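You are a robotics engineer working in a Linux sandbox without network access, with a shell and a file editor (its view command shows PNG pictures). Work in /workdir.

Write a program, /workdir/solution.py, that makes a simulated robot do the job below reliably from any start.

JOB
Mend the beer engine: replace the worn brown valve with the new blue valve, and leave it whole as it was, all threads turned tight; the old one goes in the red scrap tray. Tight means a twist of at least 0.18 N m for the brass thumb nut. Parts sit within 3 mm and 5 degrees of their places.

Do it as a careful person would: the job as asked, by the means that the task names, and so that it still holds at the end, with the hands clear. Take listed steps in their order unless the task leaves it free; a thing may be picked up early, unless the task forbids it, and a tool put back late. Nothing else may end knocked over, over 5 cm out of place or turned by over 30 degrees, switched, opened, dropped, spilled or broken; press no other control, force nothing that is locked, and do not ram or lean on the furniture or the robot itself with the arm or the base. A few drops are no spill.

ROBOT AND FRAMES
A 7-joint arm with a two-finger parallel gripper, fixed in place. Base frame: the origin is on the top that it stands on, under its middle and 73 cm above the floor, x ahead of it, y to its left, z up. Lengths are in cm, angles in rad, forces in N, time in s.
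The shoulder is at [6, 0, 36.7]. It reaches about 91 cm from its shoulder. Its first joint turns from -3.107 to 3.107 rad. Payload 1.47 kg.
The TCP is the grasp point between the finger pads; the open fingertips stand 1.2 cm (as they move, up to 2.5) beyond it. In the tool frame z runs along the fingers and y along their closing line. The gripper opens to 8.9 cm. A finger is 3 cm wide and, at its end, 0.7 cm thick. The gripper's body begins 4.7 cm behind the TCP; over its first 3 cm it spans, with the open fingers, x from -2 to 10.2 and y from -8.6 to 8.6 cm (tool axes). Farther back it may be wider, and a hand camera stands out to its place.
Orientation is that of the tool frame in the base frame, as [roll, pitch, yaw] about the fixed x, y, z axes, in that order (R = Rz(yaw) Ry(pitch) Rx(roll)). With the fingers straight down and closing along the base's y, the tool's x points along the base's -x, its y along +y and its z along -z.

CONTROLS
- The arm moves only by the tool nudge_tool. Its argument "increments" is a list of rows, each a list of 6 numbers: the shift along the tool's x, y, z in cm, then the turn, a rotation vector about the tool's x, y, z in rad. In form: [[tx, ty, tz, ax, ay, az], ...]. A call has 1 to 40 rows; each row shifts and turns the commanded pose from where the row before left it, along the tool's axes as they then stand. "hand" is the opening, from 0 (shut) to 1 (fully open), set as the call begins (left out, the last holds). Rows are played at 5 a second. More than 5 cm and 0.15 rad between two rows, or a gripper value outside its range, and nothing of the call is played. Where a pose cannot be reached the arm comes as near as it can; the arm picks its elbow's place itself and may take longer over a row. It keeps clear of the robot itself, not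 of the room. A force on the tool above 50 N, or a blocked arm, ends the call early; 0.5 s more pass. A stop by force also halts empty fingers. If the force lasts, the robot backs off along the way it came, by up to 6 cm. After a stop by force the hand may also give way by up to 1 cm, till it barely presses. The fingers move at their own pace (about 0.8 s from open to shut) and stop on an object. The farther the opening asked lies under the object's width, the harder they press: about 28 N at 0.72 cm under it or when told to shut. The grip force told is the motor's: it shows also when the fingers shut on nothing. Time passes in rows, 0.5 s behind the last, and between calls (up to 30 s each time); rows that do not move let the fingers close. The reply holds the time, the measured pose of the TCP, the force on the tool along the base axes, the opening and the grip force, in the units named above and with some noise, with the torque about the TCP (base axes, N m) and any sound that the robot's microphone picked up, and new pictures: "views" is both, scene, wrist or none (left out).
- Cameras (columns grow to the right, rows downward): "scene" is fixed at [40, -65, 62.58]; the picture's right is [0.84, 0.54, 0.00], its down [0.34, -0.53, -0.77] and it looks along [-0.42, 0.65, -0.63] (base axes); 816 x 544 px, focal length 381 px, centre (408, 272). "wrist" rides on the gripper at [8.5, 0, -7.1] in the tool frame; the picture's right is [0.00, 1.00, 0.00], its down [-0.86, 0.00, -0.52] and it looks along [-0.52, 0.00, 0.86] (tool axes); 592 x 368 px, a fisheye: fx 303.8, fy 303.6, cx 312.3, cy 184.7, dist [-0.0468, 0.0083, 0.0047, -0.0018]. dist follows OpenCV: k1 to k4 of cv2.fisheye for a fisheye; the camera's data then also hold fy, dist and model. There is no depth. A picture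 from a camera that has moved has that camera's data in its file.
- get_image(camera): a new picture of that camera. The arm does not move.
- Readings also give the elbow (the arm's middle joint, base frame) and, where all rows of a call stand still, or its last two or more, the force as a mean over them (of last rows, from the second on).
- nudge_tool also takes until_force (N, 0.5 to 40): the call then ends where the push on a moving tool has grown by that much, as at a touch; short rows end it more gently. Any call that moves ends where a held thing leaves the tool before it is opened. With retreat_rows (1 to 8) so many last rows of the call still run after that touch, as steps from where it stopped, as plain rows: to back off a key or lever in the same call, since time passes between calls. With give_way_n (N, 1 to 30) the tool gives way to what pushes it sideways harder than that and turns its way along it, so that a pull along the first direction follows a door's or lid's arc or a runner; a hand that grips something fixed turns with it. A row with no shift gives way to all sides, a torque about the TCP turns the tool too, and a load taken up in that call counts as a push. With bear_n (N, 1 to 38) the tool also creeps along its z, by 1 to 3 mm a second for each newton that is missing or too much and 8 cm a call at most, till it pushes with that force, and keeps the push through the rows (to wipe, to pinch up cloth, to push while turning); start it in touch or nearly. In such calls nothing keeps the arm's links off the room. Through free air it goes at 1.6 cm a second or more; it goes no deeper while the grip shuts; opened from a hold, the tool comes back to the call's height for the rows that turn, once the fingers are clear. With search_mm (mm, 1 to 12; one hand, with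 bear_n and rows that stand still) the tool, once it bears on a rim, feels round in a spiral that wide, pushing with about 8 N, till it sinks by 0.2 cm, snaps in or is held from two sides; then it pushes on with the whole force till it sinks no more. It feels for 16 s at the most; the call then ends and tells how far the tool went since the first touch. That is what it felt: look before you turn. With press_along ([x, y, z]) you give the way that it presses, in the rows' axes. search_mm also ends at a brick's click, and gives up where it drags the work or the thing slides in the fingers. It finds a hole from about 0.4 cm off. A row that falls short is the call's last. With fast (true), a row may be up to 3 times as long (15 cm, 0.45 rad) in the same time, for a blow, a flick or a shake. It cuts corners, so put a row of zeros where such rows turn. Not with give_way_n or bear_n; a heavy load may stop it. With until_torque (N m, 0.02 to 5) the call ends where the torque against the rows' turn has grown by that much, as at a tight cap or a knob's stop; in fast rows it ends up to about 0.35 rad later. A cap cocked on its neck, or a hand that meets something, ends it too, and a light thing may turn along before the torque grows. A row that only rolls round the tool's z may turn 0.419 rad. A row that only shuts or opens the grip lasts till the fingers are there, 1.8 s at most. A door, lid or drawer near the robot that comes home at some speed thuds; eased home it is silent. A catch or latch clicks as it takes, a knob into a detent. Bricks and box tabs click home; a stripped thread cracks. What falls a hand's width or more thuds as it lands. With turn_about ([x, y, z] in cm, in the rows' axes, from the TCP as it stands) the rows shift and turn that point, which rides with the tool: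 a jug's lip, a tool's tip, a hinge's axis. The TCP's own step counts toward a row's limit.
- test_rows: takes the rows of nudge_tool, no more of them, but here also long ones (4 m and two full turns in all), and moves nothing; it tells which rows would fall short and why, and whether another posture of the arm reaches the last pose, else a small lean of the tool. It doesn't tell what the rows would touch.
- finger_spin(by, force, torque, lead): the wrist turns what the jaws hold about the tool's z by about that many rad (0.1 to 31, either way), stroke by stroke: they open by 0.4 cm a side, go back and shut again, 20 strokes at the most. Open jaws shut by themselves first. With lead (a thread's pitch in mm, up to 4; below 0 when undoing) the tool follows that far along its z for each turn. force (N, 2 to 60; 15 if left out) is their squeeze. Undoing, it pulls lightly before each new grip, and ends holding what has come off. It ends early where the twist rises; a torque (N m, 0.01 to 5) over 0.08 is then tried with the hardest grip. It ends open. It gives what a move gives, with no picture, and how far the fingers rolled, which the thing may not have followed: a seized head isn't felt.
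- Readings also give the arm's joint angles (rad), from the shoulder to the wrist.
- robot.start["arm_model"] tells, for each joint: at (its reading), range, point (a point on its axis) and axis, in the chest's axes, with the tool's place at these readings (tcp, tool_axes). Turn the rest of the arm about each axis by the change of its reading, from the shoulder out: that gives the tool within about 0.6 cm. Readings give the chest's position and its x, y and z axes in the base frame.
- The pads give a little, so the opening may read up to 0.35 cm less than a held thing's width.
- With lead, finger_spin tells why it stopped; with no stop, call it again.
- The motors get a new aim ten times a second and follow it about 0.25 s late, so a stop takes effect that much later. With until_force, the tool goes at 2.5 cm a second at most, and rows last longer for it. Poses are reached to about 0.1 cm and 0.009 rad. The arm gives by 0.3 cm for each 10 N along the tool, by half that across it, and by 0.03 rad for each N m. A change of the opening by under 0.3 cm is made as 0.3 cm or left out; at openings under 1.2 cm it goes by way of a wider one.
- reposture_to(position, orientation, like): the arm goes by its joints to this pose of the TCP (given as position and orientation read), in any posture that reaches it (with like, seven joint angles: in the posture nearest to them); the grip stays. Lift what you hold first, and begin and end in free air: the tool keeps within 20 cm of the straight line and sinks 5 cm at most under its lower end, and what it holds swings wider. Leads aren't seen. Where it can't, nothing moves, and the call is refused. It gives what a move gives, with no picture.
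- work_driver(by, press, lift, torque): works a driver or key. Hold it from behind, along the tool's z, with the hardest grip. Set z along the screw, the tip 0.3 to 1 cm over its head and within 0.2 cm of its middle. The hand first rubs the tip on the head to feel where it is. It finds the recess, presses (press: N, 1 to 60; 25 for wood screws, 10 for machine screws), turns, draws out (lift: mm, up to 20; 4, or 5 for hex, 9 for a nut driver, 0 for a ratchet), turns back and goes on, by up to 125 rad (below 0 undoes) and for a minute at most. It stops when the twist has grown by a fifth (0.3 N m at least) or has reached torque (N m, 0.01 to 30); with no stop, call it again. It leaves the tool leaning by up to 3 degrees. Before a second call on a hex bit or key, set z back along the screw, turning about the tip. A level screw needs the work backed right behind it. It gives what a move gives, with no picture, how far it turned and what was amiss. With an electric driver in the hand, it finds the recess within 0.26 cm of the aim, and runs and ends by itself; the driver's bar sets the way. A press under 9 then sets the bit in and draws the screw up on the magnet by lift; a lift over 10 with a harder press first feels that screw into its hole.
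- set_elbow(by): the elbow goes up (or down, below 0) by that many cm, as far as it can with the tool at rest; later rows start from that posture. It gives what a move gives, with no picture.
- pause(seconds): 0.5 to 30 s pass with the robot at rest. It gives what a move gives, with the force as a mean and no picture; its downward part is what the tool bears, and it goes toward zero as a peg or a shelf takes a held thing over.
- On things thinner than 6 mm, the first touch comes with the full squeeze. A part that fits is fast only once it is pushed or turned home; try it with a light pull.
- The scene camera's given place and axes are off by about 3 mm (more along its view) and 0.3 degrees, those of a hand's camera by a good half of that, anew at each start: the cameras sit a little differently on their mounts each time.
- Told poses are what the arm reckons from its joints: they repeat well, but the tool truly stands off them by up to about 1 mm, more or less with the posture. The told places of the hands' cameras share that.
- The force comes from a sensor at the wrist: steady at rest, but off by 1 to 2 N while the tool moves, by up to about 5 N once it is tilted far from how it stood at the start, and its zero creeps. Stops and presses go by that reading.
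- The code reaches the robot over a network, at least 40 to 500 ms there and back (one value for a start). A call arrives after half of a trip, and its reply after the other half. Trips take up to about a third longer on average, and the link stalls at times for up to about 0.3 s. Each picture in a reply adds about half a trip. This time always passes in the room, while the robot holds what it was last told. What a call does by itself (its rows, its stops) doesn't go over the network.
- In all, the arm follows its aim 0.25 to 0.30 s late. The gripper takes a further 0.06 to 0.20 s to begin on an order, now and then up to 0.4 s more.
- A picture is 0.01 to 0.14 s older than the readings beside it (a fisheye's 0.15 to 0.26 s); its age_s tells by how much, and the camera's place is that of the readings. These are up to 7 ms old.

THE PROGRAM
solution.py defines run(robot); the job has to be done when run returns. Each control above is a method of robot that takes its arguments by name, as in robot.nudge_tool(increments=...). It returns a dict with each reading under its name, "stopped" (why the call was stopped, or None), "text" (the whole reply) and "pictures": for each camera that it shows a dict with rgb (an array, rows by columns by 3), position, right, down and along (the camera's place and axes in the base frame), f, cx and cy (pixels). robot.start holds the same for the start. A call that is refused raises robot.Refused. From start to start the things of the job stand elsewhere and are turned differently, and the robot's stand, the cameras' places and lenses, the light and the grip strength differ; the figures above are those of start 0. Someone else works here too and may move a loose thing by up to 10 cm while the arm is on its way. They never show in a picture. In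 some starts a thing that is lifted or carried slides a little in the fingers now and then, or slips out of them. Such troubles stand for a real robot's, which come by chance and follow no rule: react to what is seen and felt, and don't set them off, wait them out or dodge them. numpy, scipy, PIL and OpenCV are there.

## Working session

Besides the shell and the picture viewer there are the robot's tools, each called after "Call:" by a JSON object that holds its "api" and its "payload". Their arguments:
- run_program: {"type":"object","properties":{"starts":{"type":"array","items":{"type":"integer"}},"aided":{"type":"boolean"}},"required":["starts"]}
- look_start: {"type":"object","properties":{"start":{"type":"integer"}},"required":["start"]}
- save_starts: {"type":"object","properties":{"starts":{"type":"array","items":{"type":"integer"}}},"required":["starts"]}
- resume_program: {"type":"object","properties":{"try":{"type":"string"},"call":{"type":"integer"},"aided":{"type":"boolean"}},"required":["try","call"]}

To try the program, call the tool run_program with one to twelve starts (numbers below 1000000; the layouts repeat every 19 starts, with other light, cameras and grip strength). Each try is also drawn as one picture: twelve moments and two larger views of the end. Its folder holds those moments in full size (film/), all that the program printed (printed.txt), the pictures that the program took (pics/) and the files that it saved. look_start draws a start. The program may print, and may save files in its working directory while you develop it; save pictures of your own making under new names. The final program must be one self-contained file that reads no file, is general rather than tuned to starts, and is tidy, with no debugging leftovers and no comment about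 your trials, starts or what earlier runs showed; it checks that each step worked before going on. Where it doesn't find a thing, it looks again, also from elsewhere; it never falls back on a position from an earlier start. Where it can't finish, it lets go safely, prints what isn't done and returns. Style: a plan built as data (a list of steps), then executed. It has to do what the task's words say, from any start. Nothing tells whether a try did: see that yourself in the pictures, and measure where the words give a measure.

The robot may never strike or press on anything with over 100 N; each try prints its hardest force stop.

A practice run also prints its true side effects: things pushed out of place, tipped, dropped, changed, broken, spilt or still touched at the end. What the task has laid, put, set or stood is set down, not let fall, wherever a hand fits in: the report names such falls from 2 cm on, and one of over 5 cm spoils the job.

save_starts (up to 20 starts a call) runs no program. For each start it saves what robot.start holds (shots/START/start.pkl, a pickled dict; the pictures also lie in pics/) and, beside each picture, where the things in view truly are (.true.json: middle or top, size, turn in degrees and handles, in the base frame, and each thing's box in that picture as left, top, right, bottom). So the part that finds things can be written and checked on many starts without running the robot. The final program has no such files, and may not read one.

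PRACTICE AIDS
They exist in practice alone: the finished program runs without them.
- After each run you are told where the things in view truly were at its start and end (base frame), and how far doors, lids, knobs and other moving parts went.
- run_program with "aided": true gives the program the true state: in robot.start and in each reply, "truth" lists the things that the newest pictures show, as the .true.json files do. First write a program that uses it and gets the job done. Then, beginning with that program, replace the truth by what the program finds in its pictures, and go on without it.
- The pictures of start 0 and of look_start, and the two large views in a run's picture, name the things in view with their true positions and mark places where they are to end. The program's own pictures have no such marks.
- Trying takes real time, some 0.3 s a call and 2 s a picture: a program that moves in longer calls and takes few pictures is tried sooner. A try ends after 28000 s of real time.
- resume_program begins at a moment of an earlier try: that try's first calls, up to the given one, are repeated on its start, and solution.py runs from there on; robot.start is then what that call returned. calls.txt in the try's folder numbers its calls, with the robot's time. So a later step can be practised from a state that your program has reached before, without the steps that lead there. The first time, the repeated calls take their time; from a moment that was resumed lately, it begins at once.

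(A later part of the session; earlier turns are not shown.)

```bash
cd /workdir && cat src/fit.py src/bench.py
```

```text
# ---------------------------------------------------------------- finding parts by their outlines
# A pose is [x, y, z of the foot, yaw, lean about x, lean about y].

def pose_at(place, z, yaw=0.0):
    return np.array([place[0], place[1], z, yaw, 0.0, 0.0])


def axes_of(pose):
    return turn([pose[4], pose[5], 0]) @ turn([0, 0, pose[3]])


def placed(points, pose):
    return points @ axes_of(pose).T + pose[:3]


def outline(kind, pose, eye):
    """Points on the part's visible edges and the edges' directions, in the part's own axes."""
    eye = (eye - pose[:3]) @ axes_of(pose)
    facing, points, along = bearing(eye), [], []

    def arc(x, radius, z, angles):
        points.append(radius * heading(angles) + [x, 0, z])
        along.append(heading(angles + np.pi / 2))

    def line(start, end, count):
        points.append(np.linspace(start, end, count))
        along.append(np.tile(unit(np.subtract(end, start)), (count, 1)))

    def half_seen(radius):
        return np.arccos(min(radius / max(np.hypot(*eye[:2]), 1e-6), 1))

    for x, radius, z in kind.rings:
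        arc(x, radius, z, np.linspace(0, 2 * np.pi, 24 if radius < 0.7 else 48, endpoint=False))
    for radius, z in kind.skirts:
        arc(0, radius, z, facing + np.linspace(-1, 1, 20) * half_seen(radius))
    for radius, low, high in kind.flanks:
        for side in (1, -1):
            foot = radius * heading(facing + side * half_seen(radius))
            line(foot + low * UP, foot + high * UP, int(3 * (high - low)) + 2)
    if kind.slab:
        x, y, z = kind.slab
        for side in (1, -1):
            line([0.3 - x, side * y, z], [x - 0.3, side * y, z], 30)
            line([side * x, 0.3 - y, z], [side * x, y - 0.3, z], 16)
    return np.concatenate(points), np.concatenate(along)


def edge_normals(view, points, along):
    pixels = view.project(points)
    run = unit(view.project(points + 0.02 * along) - pixels)
    return pixels, np.stack([-run[..., 1], run[..., 0]], -1)


def likeness(view, kind, pose, shifts=np.zeros((1, 3))):
    """For each shift of the pose, how much of the part's outline and colour the picture shows there: 0 to 1."""
    points, along = outline(kind, pose, view.eye)
    pixels, normals = edge_normals(view, placed(points, pose) + shifts[:, None], along @ axes_of(pose).T)
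    edges = sample(view.edges, pixels)
    nx, ny = normals[..., 0], normals[..., 1]
    agree = (edges[..., 0] * (nx * nx - ny * ny) + edges[..., 1] * 2 * nx * ny) * view.inside(pixels)
    score = np.maximum(agree, -0.3).mean(1)
    if kind.paint:
        colour, radius, z = kind.paint
        band = placed(radius * heading(np.arange(12) * np.pi / 6) + z * UP, pose)
        rgb = view.colours(band + shifts[:, None])
        shown = tint(rgb, colour)
        if colour == "brass":
            shown = np.maximum(shown, 0.5 * (rgb[..., :2].min(-1) > 0.93))
        score *= np.clip(0.3 + 1.4 * shown.mean(1), 0, 1)
    return score


def refine(view, kind, pose, slack):
    """Fits the outline to the picture's edges. `slack` is how far each of the pose's numbers may be off."""
    start, pose, slack = pose, pose.copy(), np.asarray(slack, float)
    free = np.flatnonzero(slack)
    soft = blur(view.rgb, 0.6)
    for reach in (4.0, 3.0, 2.0, 1.5, 1.5):
        points, along = outline(kind, pose, view.eye)
        pixels, normals = edge_normals(view, placed(points, pose), along @ axes_of(pose).T)
        offsets = np.arange(-reach - 1, reach + 1.01, 0.25)
        profile = sample(soft, pixels[:, None] + offsets[:, None] * normals[:, None])
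        slope = np.linalg.norm(ndimage.gaussian_filter1d(profile, 2.0, axis=1, order=1, mode="nearest"), axis=-1)
        middle = slope[:, 1:-1]
        crest = (middle >= slope[:, :-2]) & (middle > slope[:, 2:]) & (np.abs(offsets[1:-1]) <= reach)
        merit = crest * middle * np.exp(-0.5 * (offsets[1:-1] / reach) ** 2)
        rows, k = np.arange(len(points)), merit.argmax(1) + 1
        before, peak, after = slope[rows, k - 1], slope[rows, k], slope[rows, k + 1]
        found = offsets[k] + 0.125 * (before - after) / np.minimum(before - 2 * peak + after, -1e-9)
        seen = (merit.max(1) > 0) & view.inside(pixels)
        found = np.where(seen, found, 0)
        strength = seen * peak ** 2 / (peak ** 2 + 0.004 ** 2)
        effect = np.stack([((view.project(placed(points, pose + 1e-3 * np.eye(6)[i])) - pixels) * normals).sum(1) * 1e3
                           for i in free], 1)
        prior, step = np.diag(slack[free] ** -2.0), np.zeros(len(free))
        for _ in range(6):
            weight = strength / (1 + ((found - effect @ step) / (0.4 * reach)) ** 2) ** 2
            step = np.linalg.solve(effect.T @ (effect * weight[:, None]) + prior,
                                   effect.T @ (weight * found) + prior @ (start - pose)[free])
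        pose[free] += step
    return pose


def locate(view, kind, pose, half):
    """The best place of a standing part within `half` of a pose, and its likeness."""
    step = 1.5 / view.scale(pose[:3] + kind.height * UP)
    shifts = lattice([0, 0], half, step).reshape(-1, 3)
    scores = np.concatenate([likeness(view, kind, pose, some) for some in np.array_split(shifts, len(shifts) // 4000 + 1)])
    pose = pose + np.r_[shifts[scores.argmax()], 0, 0, 0]
    pose = refine(view, kind, pose, [0.5, 0.5, 0, 0.2 if kind.slab else 0, 0, 0])
    return pose, float(likeness(view, kind, pose)[0])


def locate_turned(view, kind, pose, half):
    """Like `locate`, for a part that may also have been turned."""
    if not kind.slab:
        return locate(view, kind, pose, half)
    if kind.rings:
        pose = locate(view, replace(kind, slab=(), rings=kind.rings[:2]), pose, half)[0]
        half = 0.3
    turned = [pose + [0, 0, 0, yaw, 0, 0] for yaw in np.arange(-np.pi / 2, np.pi / 2, np.pi / 36)]
    shifts = lattice([0, 0], half, max(half / 8, 0.15)).reshape(-1, 3)
    return locate(view, kind, max(turned, key=lambda each: likeness(view, kind, each, shifts).max()), half)


def sightings(view, kind, centre, half):
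    """Where the picture shows a standing thing of a coloured kind: (pose, likeness) for each patch of its colour."""
    colour, _, z = kind.paint
    step = kind.radius / 5
    points = lattice(centre, half, step, z)
    shown = blur(tint(view.colours(points), colour), 3.0)
    peaks = np.argwhere((shown == ndimage.maximum_filter(shown, 11)) & (shown > 0.2))
    peaks = sorted(map(tuple, peaks), key=lambda cell: -shown[cell])[:6]
    return [locate_turned(view, kind, pose_at(points[cell], 0), max(kind.radius * 0.7, 2.0)) for cell in peaks]


def calibrate(close, far, nuts):
    """From views of the two nuts on the engine: the camera's mount and the nuts' places."""
    marks = []
    for view, noise in [(view, 0.3) for view in close] + [(view, 0.8) for view in far]:
        for which, nut in enumerate(nuts):
            pose, score = locate(view, NUT, pose_at(nut, NUT.home), 0.9)
            if score > 0.35:
                marks.append((view, noise, which, view.project(at_height(pose, NUT_TOP))))
    if len(marks) < 8:
        raise Trouble("the nuts cannot be made out from enough sides")

    def misses(x):
        for view in close + far:
            view.remount(x[:6])
        pixels = [(view.project(at_height(x[6 + 2 * which:], x[10])) - pixel) / noise for view, noise, which, pixel in marks]
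        return np.r_[np.ravel(pixels), x[:3] / 0.3, x[3:6] / 0.005, (x[10] - NUT_TOP) / 0.03,
                     (apart(x[6:8], x[8:10]) - 2 * ROD_X) / 0.01]

    guess = np.r_[np.zeros(6), nuts[0][:2], nuts[1][:2], NUT_TOP]
    fit = least_squares(misses, guess, x_scale=[1, 1, 1, 0.02, 0.02, 0.02, 1, 1, 1, 1, 1], loss="soft_l1").x
    note('calib', len(marks), np.sqrt(np.mean(misses(fit) ** 2)), fit[10])  #D
    misses(fit)
    return fit[:6], (fit[6:8], fit[8:10])


# ---------------------------------------------------------------- the bench

def box_points(x0, x1, y0, y1, z, step=0.8):
    """Points over a level rectangle."""
    x, y = np.meshgrid(*(np.linspace(a, b, int((b - a) / step) + 2) for a, b in ((x0, x1), (y0, y1))))
    return np.stack([x.ravel(), y.ravel(), np.full(x.size, z)], 1)


def disc_points(radius, z):
    rim = radius * heading(np.linspace(0, 2 * np.pi, int(radius * 8) + 4, endpoint=False))
    return np.concatenate([rim, rim / 2]) + z * UP


def top_points(kind):
    """Points over the top of a thing, in its own axes."""
    if kind is TRAY:
        x, y, z = kind.slab
        points = box_points(-x, x, -y, y, z, 0.4)
        return points[(np.abs(points[:, 0]) > x - 0.5) | (np.abs(points[:, 1]) > y - 0.5)]
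    points = [disc_points(radius, z) + [x, 0, 0] for x, radius, z in kind.rings]
    if kind.slab:
        x, y, z = kind.slab
        points.append(box_points(-x, x, -y, y, z))
    return np.concatenate(points)


class Bench:
    """The engine's fixed frame, the leaflet and the bare bench round them, from a set of views."""
    CELL = 0.33
    HALF = 45.0

    def __init__(self, frame, views):
        self.frame = frame
        self.cells = lattice([0, 0], self.HALF, self.CELL)
        points = placed(self.cells, frame)
        logs = [np.log(blur(view.colours(points), 1.2) + 0.02) for view in views]
        open_views = [self._in_sight(view, points) for view in views]
        self.leaflet = self._find_leaflet(logs, open_views)
        self.bare = self._find_bare(logs, open_views, points)
        self.room = ndimage.distance_transform_edt(np.pad(self.bare, 1))[1:-1, 1:-1] * self.CELL
        self.fixtures = np.concatenate([placed(self._engine_points(), frame), placed(self._leaflet_points(), frame),
                                        box_points(STAND[0], STAND[1], -STAND[2], STAND[2], STAND[3], 1.2)])

    def _in_sight(self, view, points):
        """Which cells a view shows that neither the engine nor the fingers hide."""
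        hidden = np.zeros(view.rgb.shape[:2], np.uint8)
        hidden[int(view.picture["cy"] + 0.12 * view.picture["f"]):] = 1
        for x, y, z in ((10.3, 6.3, 0.5), (6.5, 3.3, NUT_TOP), (1.0, 1.0, 14.7)):
            block = np.concatenate([box_points(-x, x, -y, y, level, 2.0) for level in (0, z)])
            hull = cv2.convexHull(view.project(placed(block, self.frame)).round().astype(np.int32))
            cv2.fillConvexPoly(hidden, hull, 1)
        pixels = view.project(points)
        return view.inside(pixels, 8) & (sample(hidden, pixels) == 0)

    def _find_leaflet(self, logs, open_views):
        """The leaflet's foot, where the bench gives way to something pale: (side, middle x, y at x = 0, slope)."""
        steps, counts = 0, 0
        for log, seen in zip(logs, open_views):
            both = np.roll(seen, 3, 1) & np.roll(seen, -3, 1)
            steps = steps + both * np.clip(np.roll(log[..., 2], -3, 1) - np.roll(log[..., 2], 3, 1), -0.5, 0.5)
            counts = counts + both
        steps, x = steps / np.maximum(counts, 1), self.cells[:, 0, 0]
        best, leaflet = 0.08, None
        for side in (1, -1):
            for slope in np.arange(-0.3, 0.301, 0.02):
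                for y in np.arange(7.0, 22.0, self.CELL):
                    columns = np.round((side * y + slope * x - x[0]) / self.CELL).astype(int)
                    along = ndimage.uniform_filter1d(side * steps[np.arange(len(x)), columns],
                                                     int(LEAFLET_WIDTH / self.CELL), mode="constant")
                    if along.max() > best:
                        best, leaflet = along.max(), (side, x[along.argmax()], side * y, slope)
        return leaflet

    def behind_leaflet(self, local):
        """Whether places in the engine's frame lie beyond the line of the leaflet's foot."""
        if self.leaflet is None:
            return np.zeros(local.shape[:-1], bool)
        side, _, y, slope = self.leaflet
        return side * (local[..., 1] - y - slope * local[..., 0]) > -0.5

    def _find_bare(self, logs, open_views, points):
        """Cells that some view shows as plain and of the bench's own colour."""
        beyond = np.maximum(np.abs(self.cells[..., 0]) - 10, np.abs(self.cells[..., 1]) - 6)
        near, bare = (beyond > 0.7) & (beyond < 5) & ~self.behind_leaflet(self.cells), False
        hues = [log - log.mean(-1, keepdims=True) for log in logs]
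        own = np.median(np.concatenate([hue[near & seen] for hue, seen in zip(hues, open_views)]), 0)
        for log, hue, seen in zip(logs, hues, open_views):
            rough = np.hypot(*np.gradient(log.mean(-1), self.CELL))
            bare = bare | (seen & (np.linalg.norm(hue - own, axis=-1) < 0.17) & (rough < 0.25))
        on_stand = (points[..., 0] < STAND[1] + 2) & (np.abs(points[..., 1]) < STAND[2] + 2)
        bare &= (beyond > 0.3) & ~self.behind_leaflet(self.cells) & ~on_stand
        patches, _ = ndimage.label(ndimage.binary_opening(bare, iterations=2))
        return np.isin(patches, np.unique(patches[near])) & (patches > 0)

    @staticmethod
    def _engine_points():
        return np.concatenate([box_points(-10, 10, -6, 6, 0.6), box_points(-6, 6, -3.1, 3.1, 2.2),
                               box_points(-0.5, 0.5, -6.3, 6.3, 1.9), disc_points(2.3, 2.9),
                               *(disc_points(0.3, ROD_TOP) + [side * ROD_X, 0, 0] for side in (1, -1))])

    def _leaflet_points(self):
        if self.leaflet is None:
            return np.zeros((0, 3))
        side, middle, y, slope = self.leaflet
        x, back, _ = box_points(middle - LEAFLET_WIDTH / 2 - 4, middle + LEAFLET_WIDTH / 2 + 4, 0, 13, 0).T
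        return np.stack([x, y + slope * x + side * back, back / np.tan(LEAFLET_LEAN) + 0.3], 1)

    def local(self, points):
        return (points - at_height(self.frame, 0)) @ axes_of(self.frame)

    def room_at(self, points):
        """How far the bare bench goes on round these places."""
        cells = (self.local(points)[..., :2] - self.cells[0, 0, :2]) / self.CELL
        return ndimage.map_coordinates(self.room, np.moveaxis(cells, -1, 0), order=1)
```

```bash
cd /workdir && cat src/arm.py
```

```text
# ---------------------------------------------------------------- the arm

FULL_OPENING = 8.89
PAD_MIDDLE = 1.5                # the pads bear this far beyond the TCP
WRIST_SWING = 2.6               # the camera's side may point this far off straight outward


def tool_axes(yaw, lean=0.0):
    """Fingers down with the camera's side toward `yaw`; a lean tips the wrist toward that side."""
    x, z = np.cos(lean) * heading(yaw) - np.sin(lean) * UP, -np.sin(lean) * heading(yaw) - np.cos(lean) * UP
    return np.column_stack([x, np.cross(z, x), z])


def outward(place):
    return bearing(place[:2] - SHOULDER[:2])


def within_reach(place, yaw, lean):
    """Whether the wrist stays clear of the arm's own shoulder and of the end of its roll."""
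    wrist = place - 24.7 * tool_axes(yaw, lean)[:, 2]
    return 23.0 < apart(wrist, SHOULDER) < 66.0 and abs(wrap(yaw - outward(wrist))) < WRIST_SWING


def hand_blocks(opening):
    """The hand as blocks that reach back along the tool: (least x, greatest x, half width, foremost z)."""
    tip, jaw = np.interp(opening, [2.8, 5.6, 8.9], [2.53, 2.2, 1.2]), opening / 2
    return [(-1.5, 1.5, jaw + 1.2, tip), (-1.7, 1.7, jaw + 2.9, tip - 2.6), (-2.0, 2.0, 6.0 + 0.3 * opening, -2.3),
            (-2.0, 3.8, 5.3, -4.3), (-5.6, 0.0, 1.9, -8.0), (3.7, 8.5, 1.5, -8.8), (7.0, 10.9, 1.5, -6.4),
            (-5.0, 5.0, 5.0, -12.0)]


def footprint(kind, front):
    """The block that a held part fills, as far as `front` along the tool."""
    return -kind.bulk, kind.bulk, kind.radius, front


def clearance(points, place, axes, blocks):
    """The least gap between blocks that ride with the tool and the points of things round it."""
    points = points[np.abs(points[:, :2] - place[:2]).max(1) < 17]
    if not len(points):
        return 5.0
    x, y, z = ((points - place) @ axes).T[..., None]
    x0, x1, width, front = np.array(blocks).T
    return float(np.maximum(np.maximum(x0 - x, x - x1), np.maximum(np.abs(y) - width, z - front)).min())


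class Arm:
    """Moves the tool between poses. Rows carry on from the commanded pose, so that is kept as the aim."""

    def __init__(self, robot):
        self.robot, self.reading = robot, robot.start
        self.opening = self.width
        self.mount = np.zeros(6)
        self.aim, self.aim_axes = self.place, self.axes

    place = property(lambda self: np.array(self.reading["position"], float))
    axes = property(lambda self: Rotation.from_euler("xyz", self.reading["orientation"]).as_matrix())
    yaw = property(lambda self: bearing(self.aim_axes[:, 0]))
    lean = property(lambda self: float(np.arcsin(-self.aim_axes[2, 0])))
    width = property(lambda self: self.reading["width"])
    force = property(lambda self: np.array(self.reading.get("mean force", self.reading["wrist_force"]), float))
    twist = property(lambda self: self.reading["ft_torque"][2])

    def follow(self, path, rest=0, **options):
        """Plays a path of (place, axes). False if a force, a twist or the arm's reach cut it short."""
        path = path + [path[-1] if path else (self.aim, self.aim_axes)] * rest
        while path:
            rows, place, axes = [], self.aim, self.aim_axes
            for next_place, next_axes in path[:40]:
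                shift = np.round(axes.T @ (next_place - place), 2)
                spin = np.round(Rotation.from_matrix(axes.T @ next_axes).as_rotvec(), 3)
                rows.append([*shift, *spin])
                place, axes = place + axes @ shift, axes @ turn(spin)
            self.reading = self.robot.nudge_tool(increments=np.array(rows).tolist(), **options)
            if self.reading["stopped"] or "out of reach" in self.reading["text"]:
                self.aim, self.aim_axes = self.place, self.axes
                return False
            self.aim, self.aim_axes, path = place, axes, path[40:]
        return True

    def line(self, place, axes=None, step=3.0, rest=0, **options):
        spin = Rotation.from_matrix(self.aim_axes.T @ (self.aim_axes if axes is None else axes)).as_rotvec()
        count = int(max(np.linalg.norm(place - self.aim) / step, np.linalg.norm(spin) / 0.14)) + 1
        return self.follow([(self.aim + (place - self.aim) * s, self.aim_axes @ turn(spin * s))
                            for s in np.arange(1, count + 1) / count], rest, **options)

    def to_height(self, z, step=3.0, **options):
        """Straight up or down. False if it was stopped on the way."""
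        aim, axes = self.aim, self.aim_axes
        arrived = self.line(at_height(aim, z), step=step, **options)
        if not arrived and self.reading["stopped"]:
            self.aim, self.aim_axes = at_height(aim, self.place[2]), axes
        return arrived

    def swing(self, yaw, place):
        """How far the tool turns to come to a yaw at a place without passing the end of the wrist's roll."""
        roll = self.reading["joint angles"][6]
        now = wrap(self.yaw - outward(self.aim) + roll) - roll
        return wrap(yaw - outward(place)) - now + wrap(outward(place) - outward(self.aim))

    def arc(self, place, yaw, lean):
        """The path round the arm's base from the aim to a pose."""
        start = np.array([apart(self.aim, SHOULDER), outward(self.aim), self.aim[2], self.yaw, self.lean])
        change = np.array([apart(place, SHOULDER) - start[0], wrap(outward(place) - start[1]), place[2] - start[2],
                           self.swing(yaw, place), lean - start[4]])
        length = np.linalg.norm([change[0], change[1] * max(start[0], start[0] + change[0]), change[2]])
        count = int(max(length / 3.0, np.hypot(*change[3:]) / 0.13)) + 1
        steps = start + change * np.arange(1, count + 1)[:, None] / count
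        return [(SHOULDER + r * heading(azimuth) + z * UP, tool_axes(spin, tip)) for r, azimuth, z, spin, tip in steps]

    def roll(self, angle, rise=0.0, step=0.41, **options):
        """Turns the upright tool about its own axis, anticlockwise from above."""
        aim, yaw, count = self.aim, self.yaw, int(abs(angle) / step) + 1
        arrived = self.follow([(aim + rise * s * UP, tool_axes(yaw + angle * s))
                               for s in np.arange(1, count + 1) / count], **options)
        if not arrived:
            self.aim, self.aim_axes = at_height(aim, self.place[2]), tool_axes(self.yaw)
        return arrived

    def settle(self, place, axes=None, within=0.025):
        """Goes to a pose and works off what the joints' friction leaves over."""
        axes = self.aim_axes if axes is None else axes
        if not self.line(place, axes, rest=1):
            return False
        for _ in range(4):
            miss, tilt = place - self.place, Rotation.from_matrix(axes @ self.axes.T)
            if np.linalg.norm(miss) < within and tilt.magnitude() < within / 8:
                break
            if not self.line(self.aim + miss, tilt.as_matrix() @ self.aim_axes, rest=1):
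                return False
        self.aim, self.aim_axes = place, axes
        return True

    def jaws(self, opening):
        """Opens or shuts the fingers and waits until they stand."""
        self.opening = opening
        self.follow([], 1, hand=min(opening / FULL_OPENING, 1.0))
        for _ in range(4):
            before = self.width
            if abs(before - opening) < 0.2 or self.reading["grasp_force"] > 10:
                break
            self.follow([], 1)
            if abs(self.width - before) < 0.05:
                break

    def straighten_elbow(self):
        """Brings an elbow that has wandered sideways back over the line from shoulder to tool."""
        joints = self.reading["joint angles"]
        if abs(joints[2]) > 0.25 and apart(self.aim, SHOULDER) > 24:
            azimuth = outward(self.aim)
            like = [azimuth, joints[1], 0.0, joints[3], 0.0, joints[5], float(wrap(azimuth - self.yaw))]
            orientation = Rotation.from_matrix(self.aim_axes).as_euler("xyz").tolist()
            try:
                self.reading = self.robot.reposture_to(position=self.aim.tolist(), orientation=orientation, like=like)
            except self.robot.Refused:
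                pass

    def look(self):
        return View(self.robot.get_image(camera="wrist")["pictures"]["wrist"], self.mount)
```

```bash
cd /workdir && cat src/job.py
```

```text
# ---------------------------------------------------------------- the job

SEEN = 0.42                     # a likeness above this counts as the thing
TIGHT = 0.28                    # N m to which the nuts are done up
STROKE = 2.3                    # a nut is turned from this far on one side of outward to as far on the other
STACK = ("near nut", "far nut", "top plate", "piston", "barrel")    # in the order in which they come off
YAWS = np.arange(-18, 18) * np.pi / 18
LEANS = (0.0, 0.12, 0.2, 0.3)
PROBES = [np.zeros(3)] + [radius * heading(2 * np.pi * k / count)
                          for radius, count in ((0.08, 6), (0.16, 12), (0.25, 16)) for k in range(count)]


class Dropped(Trouble):
    """The part has left the fingers."""


@dataclass
class Hold:
    """A thing in the hand: where its foot is and how it lies, in the tool's axes."""
    thing: Thing
    foot: np.ndarray
    axes: np.ndarray
    seen: np.ndarray = None     # where the picture put the foot when the fingers had just shut


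class Job:
    def __init__(self, robot):
        self.robot, self.arm = robot, Arm(robot)
        self.frame = self.bench = self.hold = None
        self.things = {}
        self.homes = {}
        self.rebuilding = False

    # ---- getting about

    def obstacles(self, *but):
        standing = [placed(top_points(thing.kind), thing.pose) for thing in self.things.values()
                    if thing.pose is not None and not any(thing is other for other in but)]
        return np.concatenate([self.bench.fixtures] + standing)

    def travel(self, place, yaw, lean=0.0, opening=None):
        """Up, across and over a place, as low as is clear for the hand and what it holds; never below the place."""
        arm = self.arm
        blocks = hand_blocks(max(arm.width, opening or 0))
        if self.hold:
            blocks.append(footprint(self.hold.thing.kind, self.hold.foot[2] + 0.5))
        points, path = self.obstacles(), [(arm.aim, arm.aim_axes)] + arm.arc(place, yaw, lean)
        least = max(place[2], blocks[-1][3] + 1.5 if self.hold else 5.0)
        z = next((z for z in np.arange(least, 36, 1.0)
                  if all(clearance(points, at_height(p, z), axes, blocks) > 1.4 for p, axes in path)), 36.0)
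        if min(apart(p, SHOULDER) for p, _ in path) < 25:
            z = max(z, 19.0)
        if arm.aim[2] < z - 0.1:
            self.rise(z)
        if not self.hold:
            arm.straighten_elbow()
        options = {} if opening is None else {"hand": opening / FULL_OPENING}
        arrived = arm.follow(arm.arc(at_height(place, z), yaw, lean), **options)
        self.check_hold()
        if not arrived:
            raise Trouble("the arm cannot get across")

    def rise(self, z):
        if not self.arm.to_height(z, 1.5 if self.hold else 3.0):
            raise Trouble("the arm cannot rise")
        self.check_hold()

    def sink(self, z):
        """Down through what should be free air; False if something is in the way."""
        return self.arm.to_height(z, 1.0, until_force=4)

    def view_from(self, place, yaw):
        if self.bench:
            self.travel(place, yaw)
        if not self.arm.follow(self.arm.arc(place, yaw, 0.0), 2):
            raise Trouble("the arm cannot get to a viewpoint")
        return self.arm.look()

    # ---- finding the engine and its surroundings

    def find_engine(self):
        arm = self.arm
        height = max(arm.aim[2], 34.0)
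        self.rise(height)
        start, views = arm.aim, [View(picture) for picture in self.robot.start["pictures"].values()]
        for swing in (None, -2.4, -1.2, 0.0, 1.2, 2.4):
            if swing is not None:
                views.append(self.view_from(start, outward(start) + swing))
            for place, yaw in engine_guesses(views, SHOULDER, 62):
                facing = np.clip(wrap(bearing(start - place) - outward(start)), -WRIST_SWING, WRIST_SWING)
                views.append(self.view_from(start, outward(start) + facing))
                if self.sight_nuts(views[-1], place, 0.3):
                    return
        raise Trouble("the engine is not to be seen")

    def sight_nuts(self, view, near, least):
        """Sets the engine's frame from a view if that shows two nuts the right way apart near a place."""
        place, yaw = engine_guesses([view], near, 12, 1)[0]
        nuts = [locate(view, NUT, pose_at(place + side * ROD_X * heading(yaw), NUT.home), 1.0) for side in (-1, 1)]
        note('sight', place, yaw, [(n[0][:2], n[1]) for n in nuts])  #D
        if min(score for _, score in nuts) < least or abs(apart(nuts[0][0], nuts[1][0]) - 2 * ROD_X) > 0.5:
            return False
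        self.set_frame(nuts[0][0], nuts[1][0])
        return True

    def set_frame(self, one, other):
        near, far = sorted((one[:2], other[:2]), key=lambda place: apart(place, SHOULDER))
        self.frame = pose_at((near + far) / 2, 0, bearing(far - near))
        self.homes = {"near nut": near, "far nut": far}

    def measure_engine(self):
        """Looks at the nuts from all round, which tells both where they are and how the camera sits."""
        arm = self.arm
        self.view_from(at_height(self.frame, arm.aim[2]), self.frame[3])
        arm.straighten_elbow()
        if not self.sight_nuts(self.view_from(at_height(self.frame, 27), self.frame[3]), self.frame, SEEN):
            raise Trouble("the engine is not where it was seen")
        centre, straight = at_height(self.frame, 0), outward(self.frame)
        close = [self.view_from(centre + 18.5 * UP, straight + swing) for swing in (2.2, 1.1, 0.0, -1.1, -2.2)]
        self.rise(32.0)
        self.views = [self.view_from(centre + 32 * UP, self.frame[3] + swing) for swing in (-np.pi / 2, np.pi / 2, 0.0)]
        for _ in range(2):
            arm.mount, nuts = calibrate(close, self.views, list(self.homes.values()))
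            self.set_frame(*nuts)
        self.views += close
        note('mount', arm.mount, 'frame', self.frame)  #D

    def survey_bench(self):
        self.things = {name: Thing(name, kind, pose_at(self.homes.get(name, self.frame), kind.home, self.frame[3]))
                       for name, kind in (("near nut", NUT), ("far nut", NUT), ("top plate", PLATE), ("piston", PISTON),
                                          ("barrel", BARREL), ("old valve", OLD_VALVE))}
        along = heading(self.frame[3])
        beyond = min(26.0, 62 - apart(self.frame, SHOULDER))
        self.views.append(self.view_from(at_height(self.frame, 32) + beyond * along, self.frame[3]))
        self.bench = Bench(self.frame, self.views)
        for name, kind in (("new valve", NEW_VALVE), ("tray", TRAY)):
            self.things[name] = Thing(name, kind)
            self.seek(self.things[name], self.frame, 45, self.views)
        note('leaflet', self.bench.leaflet, [(t.name, t.pose) for t in self.things.values()][-2:])  #D

    def seek(self, thing, near, half, views=()):
        """Finds a thing that stands on the bench: in the views at hand, else in new ones from all round."""
        def best_of(some):
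            found = [sighting for view in some for sighting in
                     (sightings(view, thing.kind, near, half) if thing.kind.paint
                      else [locate_turned(view, thing.kind, pose_at(near, 0), half)])]
            others = [other.pose for other in self.things.values()
                      if other is not thing and other.kind is thing.kind and other.pose is not None]
            return max(((pose, score) for pose, score in found
                        if not self.bench.behind_leaflet(self.bench.local(pose[:3]))
                        and all(apart(pose, other) > 2 for other in others)),
                       key=lambda sighting: sighting[1], default=(None, 0.0))

        thing.pose, (pose, score) = None, best_of(views)
        x, y, _ = self.bench.local(at_height(near, 0))
        for ahead, swing in ((4, 0.0), (0, 1.5), (0, -1.5), (14, 0.0), (-8, 0.0), (14, 1.5), (-8, -1.5)):
            if score > 0.62:
                break
            place = placed(np.array([x + ahead, np.clip(y, -6, 6), 27.0]), self.frame)
            place += heading(outward(place)) * max(25 - apart(place, SHOULDER), 0)
            pose, score = max((pose, score), best_of([self.view_from(place, outward(place) + swing)]),
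                              key=lambda sighting: sighting[1])
        note('seek', thing.name, pose, score)  #D
        if score < 0.52:
            raise Trouble(f"the {thing.name} is not to be seen standing on the bench")
        thing.pose = pose

    # ---- choosing grips and places

    def in_engine(self, thing):
        return thing.pose[2] > 1.0

    def engine_yaw(self, kind):
        """Along the tie rods; for a valve a little off, so that the camera sees past the rod."""
        return self.frame[3] + (0.24 if kind in (OLD_VALVE, NEW_VALVE) else 0.0)

    @staticmethod
    def grip_place(kind, pose, yaw, lean):
        pads = pose[:3] + (kind.grip - PAD_MIDDLE + 1.5 * np.sin(lean)) * UP
        return pads - PAD_MIDDLE * tool_axes(yaw, lean)[:, 2]

    def best_grip(self, kind, pose, points, yaws, leans=(0.0,)):
        """(cost, yaw, lean) of the grip with most room and least turn and lean; the cost is endless if there is none."""
        best = (np.inf, 0.0, 0.0)
        for lean in leans:
            for yaw in yaws:
                place = self.grip_place(kind, pose, yaw, lean)
                if within_reach(place, yaw, lean):
                    gap = clearance(points, place, tool_axes(yaw, lean), hand_blocks(kind.opening)) - 2 * lean
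                    if gap > 0.4:
                        cost = 4 * max(2.0 - gap, 0) ** 2 + 2 * abs(wrap(yaw - self.frame[3])) + 100 * lean
                        best = min(best, (cost, yaw, lean))
        return best

    def choose_grip(self, thing):
        kind = thing.kind
        if self.in_engine(thing):
            return self.engine_yaw(kind), 0.0
        yaws = thing.pose[3] + np.array([0, np.pi]) if kind.slab else self.frame[3] + YAWS
        cost, yaw, lean = self.best_grip(kind, thing.pose, self.obstacles(thing), yaws, LEANS)
        if cost == np.inf:
            raise Trouble(f"there is no room to grip the {thing.name}")
        return yaw, lean

    def hand_at(self, kind, pose, yaw, lean=0.0):
        return self.grip_place(kind, pose, yaw, lean), tool_axes(yaw, lean), hand_blocks(kind.opening)

    def choose_parking(self, thing, lean=0.0):
        """A pose on the bench for the held part. Those still in the engine get places too, the bulkiest first."""
        parts = [self.things[name] for name in STACK]
        later = [part for part in parts if part.pose is not None and self.in_engine(part) and not self.rebuilding]
        valve, tray = self.things["new valve"], self.things["tray"]
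        fixed = np.concatenate([self.bench.fixtures, placed(top_points(TRAY), tray.pose)])
        hands = [self.hand_at(kind, pose_at(self.frame, kind.home), self.engine_yaw(kind)) for kind in (BARREL, OLD_VALVE)]
        if valve.pose is not None and not self.in_engine(valve):
            for pose in (valve.pose, pose_at(tray.pose, TRAY_FLOOR)):
                grip = self.best_grip(NEW_VALVE, pose, fixed, self.frame[3] + YAWS, LEANS)[1:]
                hands.append(self.hand_at(NEW_VALVE, pose, *grip))
        for queue in (sorted(later + [thing], key=lambda part: -part.kind.bulk), [thing]):
            planned = {}
            for part in queue:
                earlier = STACK[:STACK.index(part.name)] if part in later else ()
                tops = {name: placed(top_points(self.things[name].kind), pose) for name, pose in planned.items()}
                there = [self.obstacles(part, *(self.things[name] for name in earlier))]
                there += [points for name, points in tops.items() if name in earlier]
                after = [self.hand_at(self.things[name].kind, pose, pose[3]) for name, pose in planned.items()
                         if name not in earlier]
                pose = self.free_pose(part.kind, np.concatenate(there), np.concatenate(there + list(tops.values())),
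                                      hands + after, lean)
                if pose is None:
                    break
                if part is thing:
                    note('park', thing.name, self.bench.local(pose[:3]), wrap(pose[3] - self.frame[3]), len(planned))  #D
                    return pose
                planned[part.name] = pose
        raise Trouble(f"there is no room on the bench for the {thing.name}")

    def free_pose(self, kind, there, taken, hands, lean):
        """The handiest pose on bare bench with the part off `taken` and out of `hands`, and its grip off `there`."""
        bench, tops = self.bench, top_points(kind)
        places = placed(lattice([0, 0], 42, 0.7).reshape(-1, 3), self.frame)
        reach = np.linalg.norm(places - SHOULDER, axis=1)
        room = np.minimum(bench.room_at(places), KDTree(taken[:, :2]).query(places[:, :2])[0] - 0.4) - kind.radius
        costs = (0.2 * np.linalg.norm(places - self.frame[:3], axis=1) + 0.7 * np.maximum(28 - reach, 0)
                 + np.maximum(reach - 56, 0) + 1.5 * np.maximum(3.0 - room, 0))
        costs[(room < 0.8) | (reach < 24) | (reach > 66)] = np.inf
        least, best = np.inf, None
        for k in np.argsort(costs):
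            if costs[k] + 1.0 >= least:
                break
            for yaw in self.frame[3] + np.array([0, 1, -1, 2, -2, 3, -3, 4, -4]) * np.pi / 6:
                pose = pose_at(places[k], 0, yaw)
                own = placed(tops, pose)
                if costs[k] + 2 * abs(yaw - self.frame[3]) >= least or bench.room_at(own).min() < 0.8:
                    continue
                cost = costs[k] + self.best_grip(kind, pose, there, [yaw])[0]
                if cost >= least or (lean and self.best_grip(kind, pose, there, [yaw], [lean])[0] == np.inf):
                    continue
                gap = min(clearance(taken, places[k], tool_axes(yaw), [footprint(kind, 9.0)]),
                          *(clearance(own, *hand) for hand in hands))
                cost += 2 * max(2.5 - gap, 0)
                if gap > 1.0 and cost < least:
                    least, best = cost, pose
        return best

    # ---- taking hold and letting go

    def close_in(self, thing, yaw, lean):
        """Brings the open fingers round a thing. False if it is not there any more."""
        arm, kind = self.arm, thing.kind
        axes = tool_axes(yaw, lean)
        top = thing.pose[2] + kind.height
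        if self.in_engine(thing) and kind in (PLATE, NUT):
            top = max(top, PISTON.home + PISTON.height - 1.0)
        self.travel(at_height(self.grip_place(kind, thing.pose, yaw, lean), top + 4.0), yaw, lean, kind.opening)
        for z, half in ((top + 4.0, 1.5), (None, 0.5)):
            place = self.grip_place(kind, thing.pose, yaw, lean)
            place = place if z is None else at_height(place, z)
            if not (arm.line(at_height(place, arm.aim[2]), axes) and self.sink(place[2]) and arm.settle(place, axes, 0.05)):
< truncated lines 281-317 >
...   note('hold', thing.name, foot, 'seen', self.hold.seen, 'w', arm.width, truth_in_hand(thing.name))  #D

    def take(self, thing):
        for _ in range(3):
            self.reach_for(thing)
            if self.grip(thing):
                return self.register(thing)
            self.arm.jaws(thing.kind.opening)
        raise Trouble(f"the {thing.name} cannot be gripped")

    def held_pose(self):
        arm, hold = self.arm, self.hold
        axes = arm.axes @ hold.axes
        return np.array([*(arm.place + arm.axes @ hold.foot), bearing(axes[:, 0]), -axes[1, 2], axes[0, 2]])

    def foot_seen(self, play):
        """Where the picture shows the held thing's foot, in the tool's axes, and its likeness."""
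        arm, kind = self.arm, self.hold.thing.kind
        view, pose = arm.look(), self.held_pose()
        shifts = np.arange(-play, 0.3, 0.04)[:, None] * UP
        pose[:3] += shifts[likeness(view, kind, pose, shifts).argmax()]
        pose = refine(view, kind, pose, [0.1, 0.1, 0.2, 0, 0, 0])
        return (pose[:3] - arm.place) @ arm.axes, float(likeness(view, kind, pose)[0])

    def check_hold(self):
        if self.hold and (self.arm.width < self.hold.thing.kind.width - 0.35 or self.arm.reading["grasp_force"] < 5):
            thing, self.hold = self.hold.thing, None
            raise Dropped(f"the {thing.name} slipped out of the fingers")

    def track_hold(self):
        """Looks whether the held thing has slid in the fingers, and allows for it."""
        self.check_hold()
        hold = self.hold
        seen, score = self.foot_seen(3.0)
        slid = seen - hold.seen
        note('track', hold.thing.name, 'slid', slid, score, truth_in_hand(hold.thing.name))  #D
        if score > 0.25 and np.linalg.norm(slid) > 0.1:
            hold.foot, hold.seen = hold.foot + slid * [abs(slid[0]) > 0.08, 0, 1], seen

    def tool_for(self, place, z, axes):
        """Where the TCP is when the held thing's foot is at a place and height."""
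        return at_height(place, z) - axes @ self.hold.foot

    def let_go(self, pose):
        thing = self.hold.thing
        self.arm.jaws(thing.kind.opening)
        self.hold, thing.pose = None, pose
        self.rise(max(pose[2] + thing.kind.height + 4.0, self.arm.aim[2] + 1.0))

    def set_down(self, pose, lean=0.0):
        """Stands the held thing on the level surface at a pose."""
        arm, thing, axes = self.arm, self.hold.thing, tool_axes(pose[3], lean)
        self.travel(self.tool_for(pose, pose[2] + 2.5, axes), pose[3], lean)
        free = self.sink(self.tool_for(pose, pose[2] + 2.5, axes)[2])
        arm.follow([], 1)
        self.track_hold()
        level = self.tool_for(pose, pose[2], axes)[2]
        if free:
            free = self.sink(level + 0.5)
        if free:
            free = arm.to_height(level - 1.2, 0.12, until_force=2.5)
        stands = self.held_pose()
        note('down', thing.name, stands, free, arm.force, truth(thing.name, stands))  #D
        self.check_hold()
        if stands[2] > pose[2] + 0.6:
            self.track_hold()
            stands = self.held_pose()
        if free or stands[2] > pose[2] + 0.6:
            raise Trouble(f"the {thing.name} does not come to stand where it should")
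        self.let_go(pose_at(stands, pose[2], stands[3]))

    def park(self, lean=0.0):
        self.set_down(self.choose_parking(self.hold.thing, lean), lean)

    # ---- taking apart

    def unscrew(self, name):
        arm, nut = self.arm, self.things[name]
        self.reach_for(nut)
        self.homes[name] = nut.pose[:2].copy()
        for stroke in range(16):
            arm.roll(arm.swing(outward(arm.aim) - STROKE, arm.aim), rest=2)
            slack = arm.force
            if not self.grip(nut):
                raise Trouble(f"the {name} cannot be gripped")
            gripped = arm.force - slack  #D
            lift = PITCH * STROKE / np.pi
            if stroke == 0:
                arm.roll(0.6, step=0.1)
                note('break', arm.twist)  #D
            arm.roll(arm.swing(outward(arm.aim) + STROKE, arm.aim), lift)
            nut.pose[2] += lift
            note('stroke', stroke, gripped, arm.force - slack, arm.twist, arm.place, arm.width, truth(name, nut.pose))  #D
            z = arm.place[2]
            if stroke >= 7 and not self.tug():
                nut.pose[2] += arm.place[2] - z
                self.register(nut)
                self.draw_out(ROD_TOP + 0.5)
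                return self.park()
            arm.jaws(NUT.opening)
        raise Trouble(f"the {name} does not come off")

    def tug(self):
        """Pulls lightly at the gripped nut; True if the thread holds it."""
        arm, z = self.arm, self.arm.aim[2]
        held = not arm.to_height(z + 0.5, 0.06, rest=2, until_force=5)
        note('tug', held, arm.place[2] - z, arm.force)  #D
        if held:
            arm.to_height(z)
        return held

    def draw_out(self, z, force=10):
        """Lifts the held part until its foot is at a height, stopping if it catches."""
        if not self.arm.to_height(z + self.hold.foot[2], 0.5, until_force=force):
            raise Trouble(f"the {self.hold.thing.name} is caught")
        self.check_hold()

    def remove(self, name):
        thing = self.things[name]
        self.take(thing)
        self.draw_out({PLATE: PISTON.home + PISTON.height, PISTON: PLATE.home, BARREL: 3.0}[thing.kind] + 0.7)
        self.park()

    def scrap(self, name):
        valve, tray = self.things[name], self.things["tray"]
        self.take(valve)
        self.draw_out(3.6, 38)
        self.rise(ROD_TOP + 5.5)
        self.seek(tray, tray.pose, 14)
        points, best = self.obstacles(), (np.inf,)
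        yaws = tray.pose[3] + np.arange(8) * np.pi / 4
        for offset in lattice([0, 0], 3, 1.0, TRAY_FLOOR).reshape(-1, 3):
            pose = pose_at(placed(offset, tray.pose), TRAY_FLOOR)
            cost, yaw, lean = self.best_grip(OLD_VALVE, pose, points, yaws, LEANS)
            best = min(best, (cost + np.hypot(*offset[:2]), *pose[:2], yaw, lean))
        if best[0] == np.inf:
            raise Trouble("the hand cannot get into the tray")
        self.set_down(pose_at(best[1:3], TRAY_FLOOR, best[3]), best[4])

    # ---- putting together

    def fetch(self, thing):
        """Takes a part from the bench with the tool upright, moving it to where that can be done first."""
        self.rebuilding = True
        for _ in range(3):
            self.take(thing)
            if abs(self.arm.lean) < 0.05:
                return
            self.park(self.arm.lean)
        raise Trouble(f"the {thing.name} cannot be taken upright")

    def bring_over(self, place, z, yaw):
        axes = tool_axes(yaw)
        self.travel(self.tool_for(place, z + 1.5, axes), yaw)
        self.arm.settle(self.arm.aim, axes, 0.06)
        self.track_hold()

    def enter(self, place, rim, through, yaw, force=5):
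        """Lowers the held part from over `rim` until its foot is under `through`, trying all round if it stands on the rim."""
        arm, axes = self.arm, tool_axes(yaw)
        for probe in PROBES:
            above = self.tool_for(at_height(place, 0) + probe, rim + 0.25, axes)
            if arm.aim[2] > above[2] + 0.5:
                arm.line(at_height(above, arm.aim[2]))
                self.sink(above[2])
            arm.to_height(above[2])
            arm.settle(above, axes)
            miss = self.held_pose()[:2] - place[:2]  #D
            arm.to_height(self.tool_for(place, through - 0.25, axes)[2], 0.1, until_force=force)
            self.check_hold()
            note('enter', self.hold.thing.name, probe[:2], miss, self.held_pose(), arm.force, arm.reading['stopped'] is not None, truth(self.hold.thing.name, self.held_pose()))  #D
            if self.held_pose()[2] < through:
                return
            self.track_hold()
            if self.held_pose()[2] < through:
                return
        raise Trouble(f"the {self.hold.thing.name} does not go in")

    def seat(self, force):
        """Lowers the entered part until it stands, and checks that it is home."""
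        arm, kind = self.arm, self.hold.thing.kind
        for _ in range(3):
            home = arm.place[2] - self.held_pose()[2] + kind.home
            if arm.aim[2] < home + 0.5 or arm.to_height(home + 0.4, 0.5, until_force=force):
                arm.to_height(home - 0.1 - 0.04 * force, 0.1, until_force=force)
            note('seat', self.held_pose(), arm.force, truth(self.hold.thing.name, self.held_pose()))  #D
            if abs(self.held_pose()[2] - kind.home) > 0.15:
                self.track_hold()
            if self.held_pose()[2] < kind.home + 0.2:
                return
            force = min(2 * force, 35)
        raise Trouble(f"the {self.hold.thing.name} does not go home")

    def release_seated(self):
        thing = self.hold.thing
        self.arm.to_height(self.arm.place[2] + 0.02)
        self.let_go(pose_at(self.held_pose(), thing.kind.home, self.frame[3]))
        self.arm.follow([], 2)
        pose, score = locate(self.arm.look(), thing.kind, thing.pose, 0.6)
        note('seated', thing.name, pose - self.frame, score, truth(thing.name, pose))  #D
        if score > SEEN and apart(pose, self.frame) > 0.3:
            raise Trouble(f"the {thing.name} does not sit right")
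        if score > SEEN:
            thing.pose = pose

    def fit_valve(self, name):
        self.fetch(self.things[name])
        yaw = self.engine_yaw(NEW_VALVE)
        self.bring_over(self.frame, 2.9, yaw)
        self.enter(self.frame, 2.9, 2.7, yaw, 6)
        self.arm.to_height(self.arm.aim[2] - 2.2, 0.1, until_force=24)
        note('pushed', self.held_pose(), self.arm.force, self.arm.reading['stopped'] is not None, truth(name, self.held_pose()))  #D
        self.release_seated()

    def fit_barrel(self, name):
        self.fetch(self.things[name])
        self.bring_over(self.frame, 4.4, self.frame[3])
        self.enter(self.frame, 2.9, 2.42, self.frame[3], 6)
        self.seat(4)
        self.release_seated()

    def fit_piston(self, name):
        barrel = self.things["barrel"].pose
        self.fetch(self.things[name])
        self.bring_over(barrel, PLATE.home, self.frame[3])
        self.enter(barrel, PLATE.home, PLATE.home - 0.8, self.frame[3], 3)
        self.seat(5)
        self.release_seated()

    def fit_plate(self, name):
        piston, top = self.things["piston"].pose, PISTON.home + PISTON.height
        self.fetch(self.things[name])
        self.bring_over(piston, top, self.frame[3])
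        self.enter(piston, top, top - 0.8, self.frame[3], 4)
        self.enter(self.frame, ROD_TOP, ROD_TOP - 0.7, self.frame[3], 5)
        self.seat(6)
        self.release_seated()

    def run_on(self, name):
        """Sets a nut on its rod and turns it down to just short of the plate, which it would tilt on its own."""
        arm, nut, rod = self.arm, self.things[name], self.homes[name]
        self.fetch(nut)
        yaw = outward(rod) + STROKE
        self.bring_over(rod, ROD_TOP, yaw)
        self.enter(rod, ROD_TOP, 12.4, yaw, 4)
        arm.to_height(self.tool_for(rod, 11.6, arm.aim_axes)[2], 0.06, until_force=3)
        nut.pose, self.hold = pose_at(rod, self.held_pose()[2]), None
        note('rests', nut.pose, arm.force, truth(name, nut.pose))  #D
        for stroke in range(8):
            if stroke:
                self.regrip(nut, STROKE)
            turned = self.turn_down(nut, 0.12)
            note('on', stroke, turned, arm.force, arm.twist, arm.place, wrap(arm.yaw - outward(arm.aim)), truth(name, nut.pose))  #D
            if not turned:
                break
        arm.jaws(NUT.opening)
        nut.pose[2] = NUT.home
        self.rise(NUT_TOP + 4.5)

    def regrip(self, nut, swing, squeeze=NUT.squeeze):
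        arm = self.arm
        arm.jaws(NUT.opening)
        arm.roll(arm.swing(outward(arm.aim) + swing, arm.aim))
        arm.settle(self.grip_place(NUT, nut.pose, 0, 0), within=0.06)
        arm.jaws(squeeze)

    def turn_down(self, nut, torque):
        arm = self.arm
        angle = arm.swing(outward(arm.aim) - STROKE, arm.aim)
        drop = min(-angle * PITCH / (2 * np.pi), nut.pose[2] - NUT.home)
        nut.pose[2] -= drop
        return arm.roll(angle, -drop, 0.3, until_torque=torque)

    def twist_felt(self, count):
        """The twist on the resting tool, as the mean of some readings."""
        readings = []
        for _ in range(count):
            self.arm.follow([], 1)
            readings.append(self.arm.twist)
        return float(np.mean(readings))

    def tighten(self, name):
        """Turns a nut on in small steps until it holds against the wanted twist."""
        arm, nut, most = self.arm, self.things[name], 0.0
        self.reach_for(nut)
        for _ in range(4):
            self.regrip(nut, STROKE, NUT.opening)
            slack = self.twist_felt(5)
            arm.jaws(0.0)
            arm.roll(-1.5 * STROKE, step=0.08, until_torque=0.12)
            while arm.swing(outward(arm.aim) - STROKE, arm.aim) < 0 and most < TIGHT:
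                arm.roll(-0.04, rest=1)
                note('tight', arm.twist - slack, bearing(arm.axes[:, 0]), arm.width, truth(name, nut.pose))  #D
                if arm.twist - slack > TIGHT - 0.04:
                    most = max(most, self.twist_felt(4) - slack)
                    note('most', most)  #D
            if most > TIGHT - 0.05:
                break
        arm.jaws(NUT.opening)
        self.rise(NUT_TOP + 4.5)
        if most < 0.2:
            raise Trouble(f"the {name} does not come tight")

    def withdraw(self):
        self.rise(max(self.arm.aim[2], 28.0))


PLAN = [
    ("find_engine",),
    ("measure_engine",),
    ("survey_bench",),
    ("unscrew", "near nut"),
    ("unscrew", "far nut"),
    ("remove", "top plate"),
    ("remove", "piston"),
    ("remove", "barrel"),
    ("scrap", "old valve"),
    ("fit_valve", "new valve"),
    ("fit_barrel", "barrel"),
    ("fit_piston", "piston"),
    ("fit_plate", "top plate"),
    ("run_on", "far nut"),
    ("run_on", "near nut"),
    ("tighten", "near nut"),
    ("tighten", "far nut"),
    ("tighten", "near nut"),
    ("withdraw",),
]


def run(robot):
    robot = Logged(robot)  #D
    job = Job(robot)
    first = load_state(job)  #D
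    for index, (action, *names) in enumerate(PLAN):
        if index < first: continue  #D
        save_state(job, index)  #D
        try:
            note('==', index, action, *names)  #D
            getattr(job, action)(*names)
        except Trouble as trouble:
            note('TROUBLE', trouble); robot.get_image(camera='wrist'); robot.get_image(camera='scene')  #D
            print(trouble, PLAN[index]); return  #D
            print(f"Stopped: {trouble}. Not done:", "; ".join(" ".join(step) for step in PLAN[index:]))
            return
    print("The beer engine is mended.")
```

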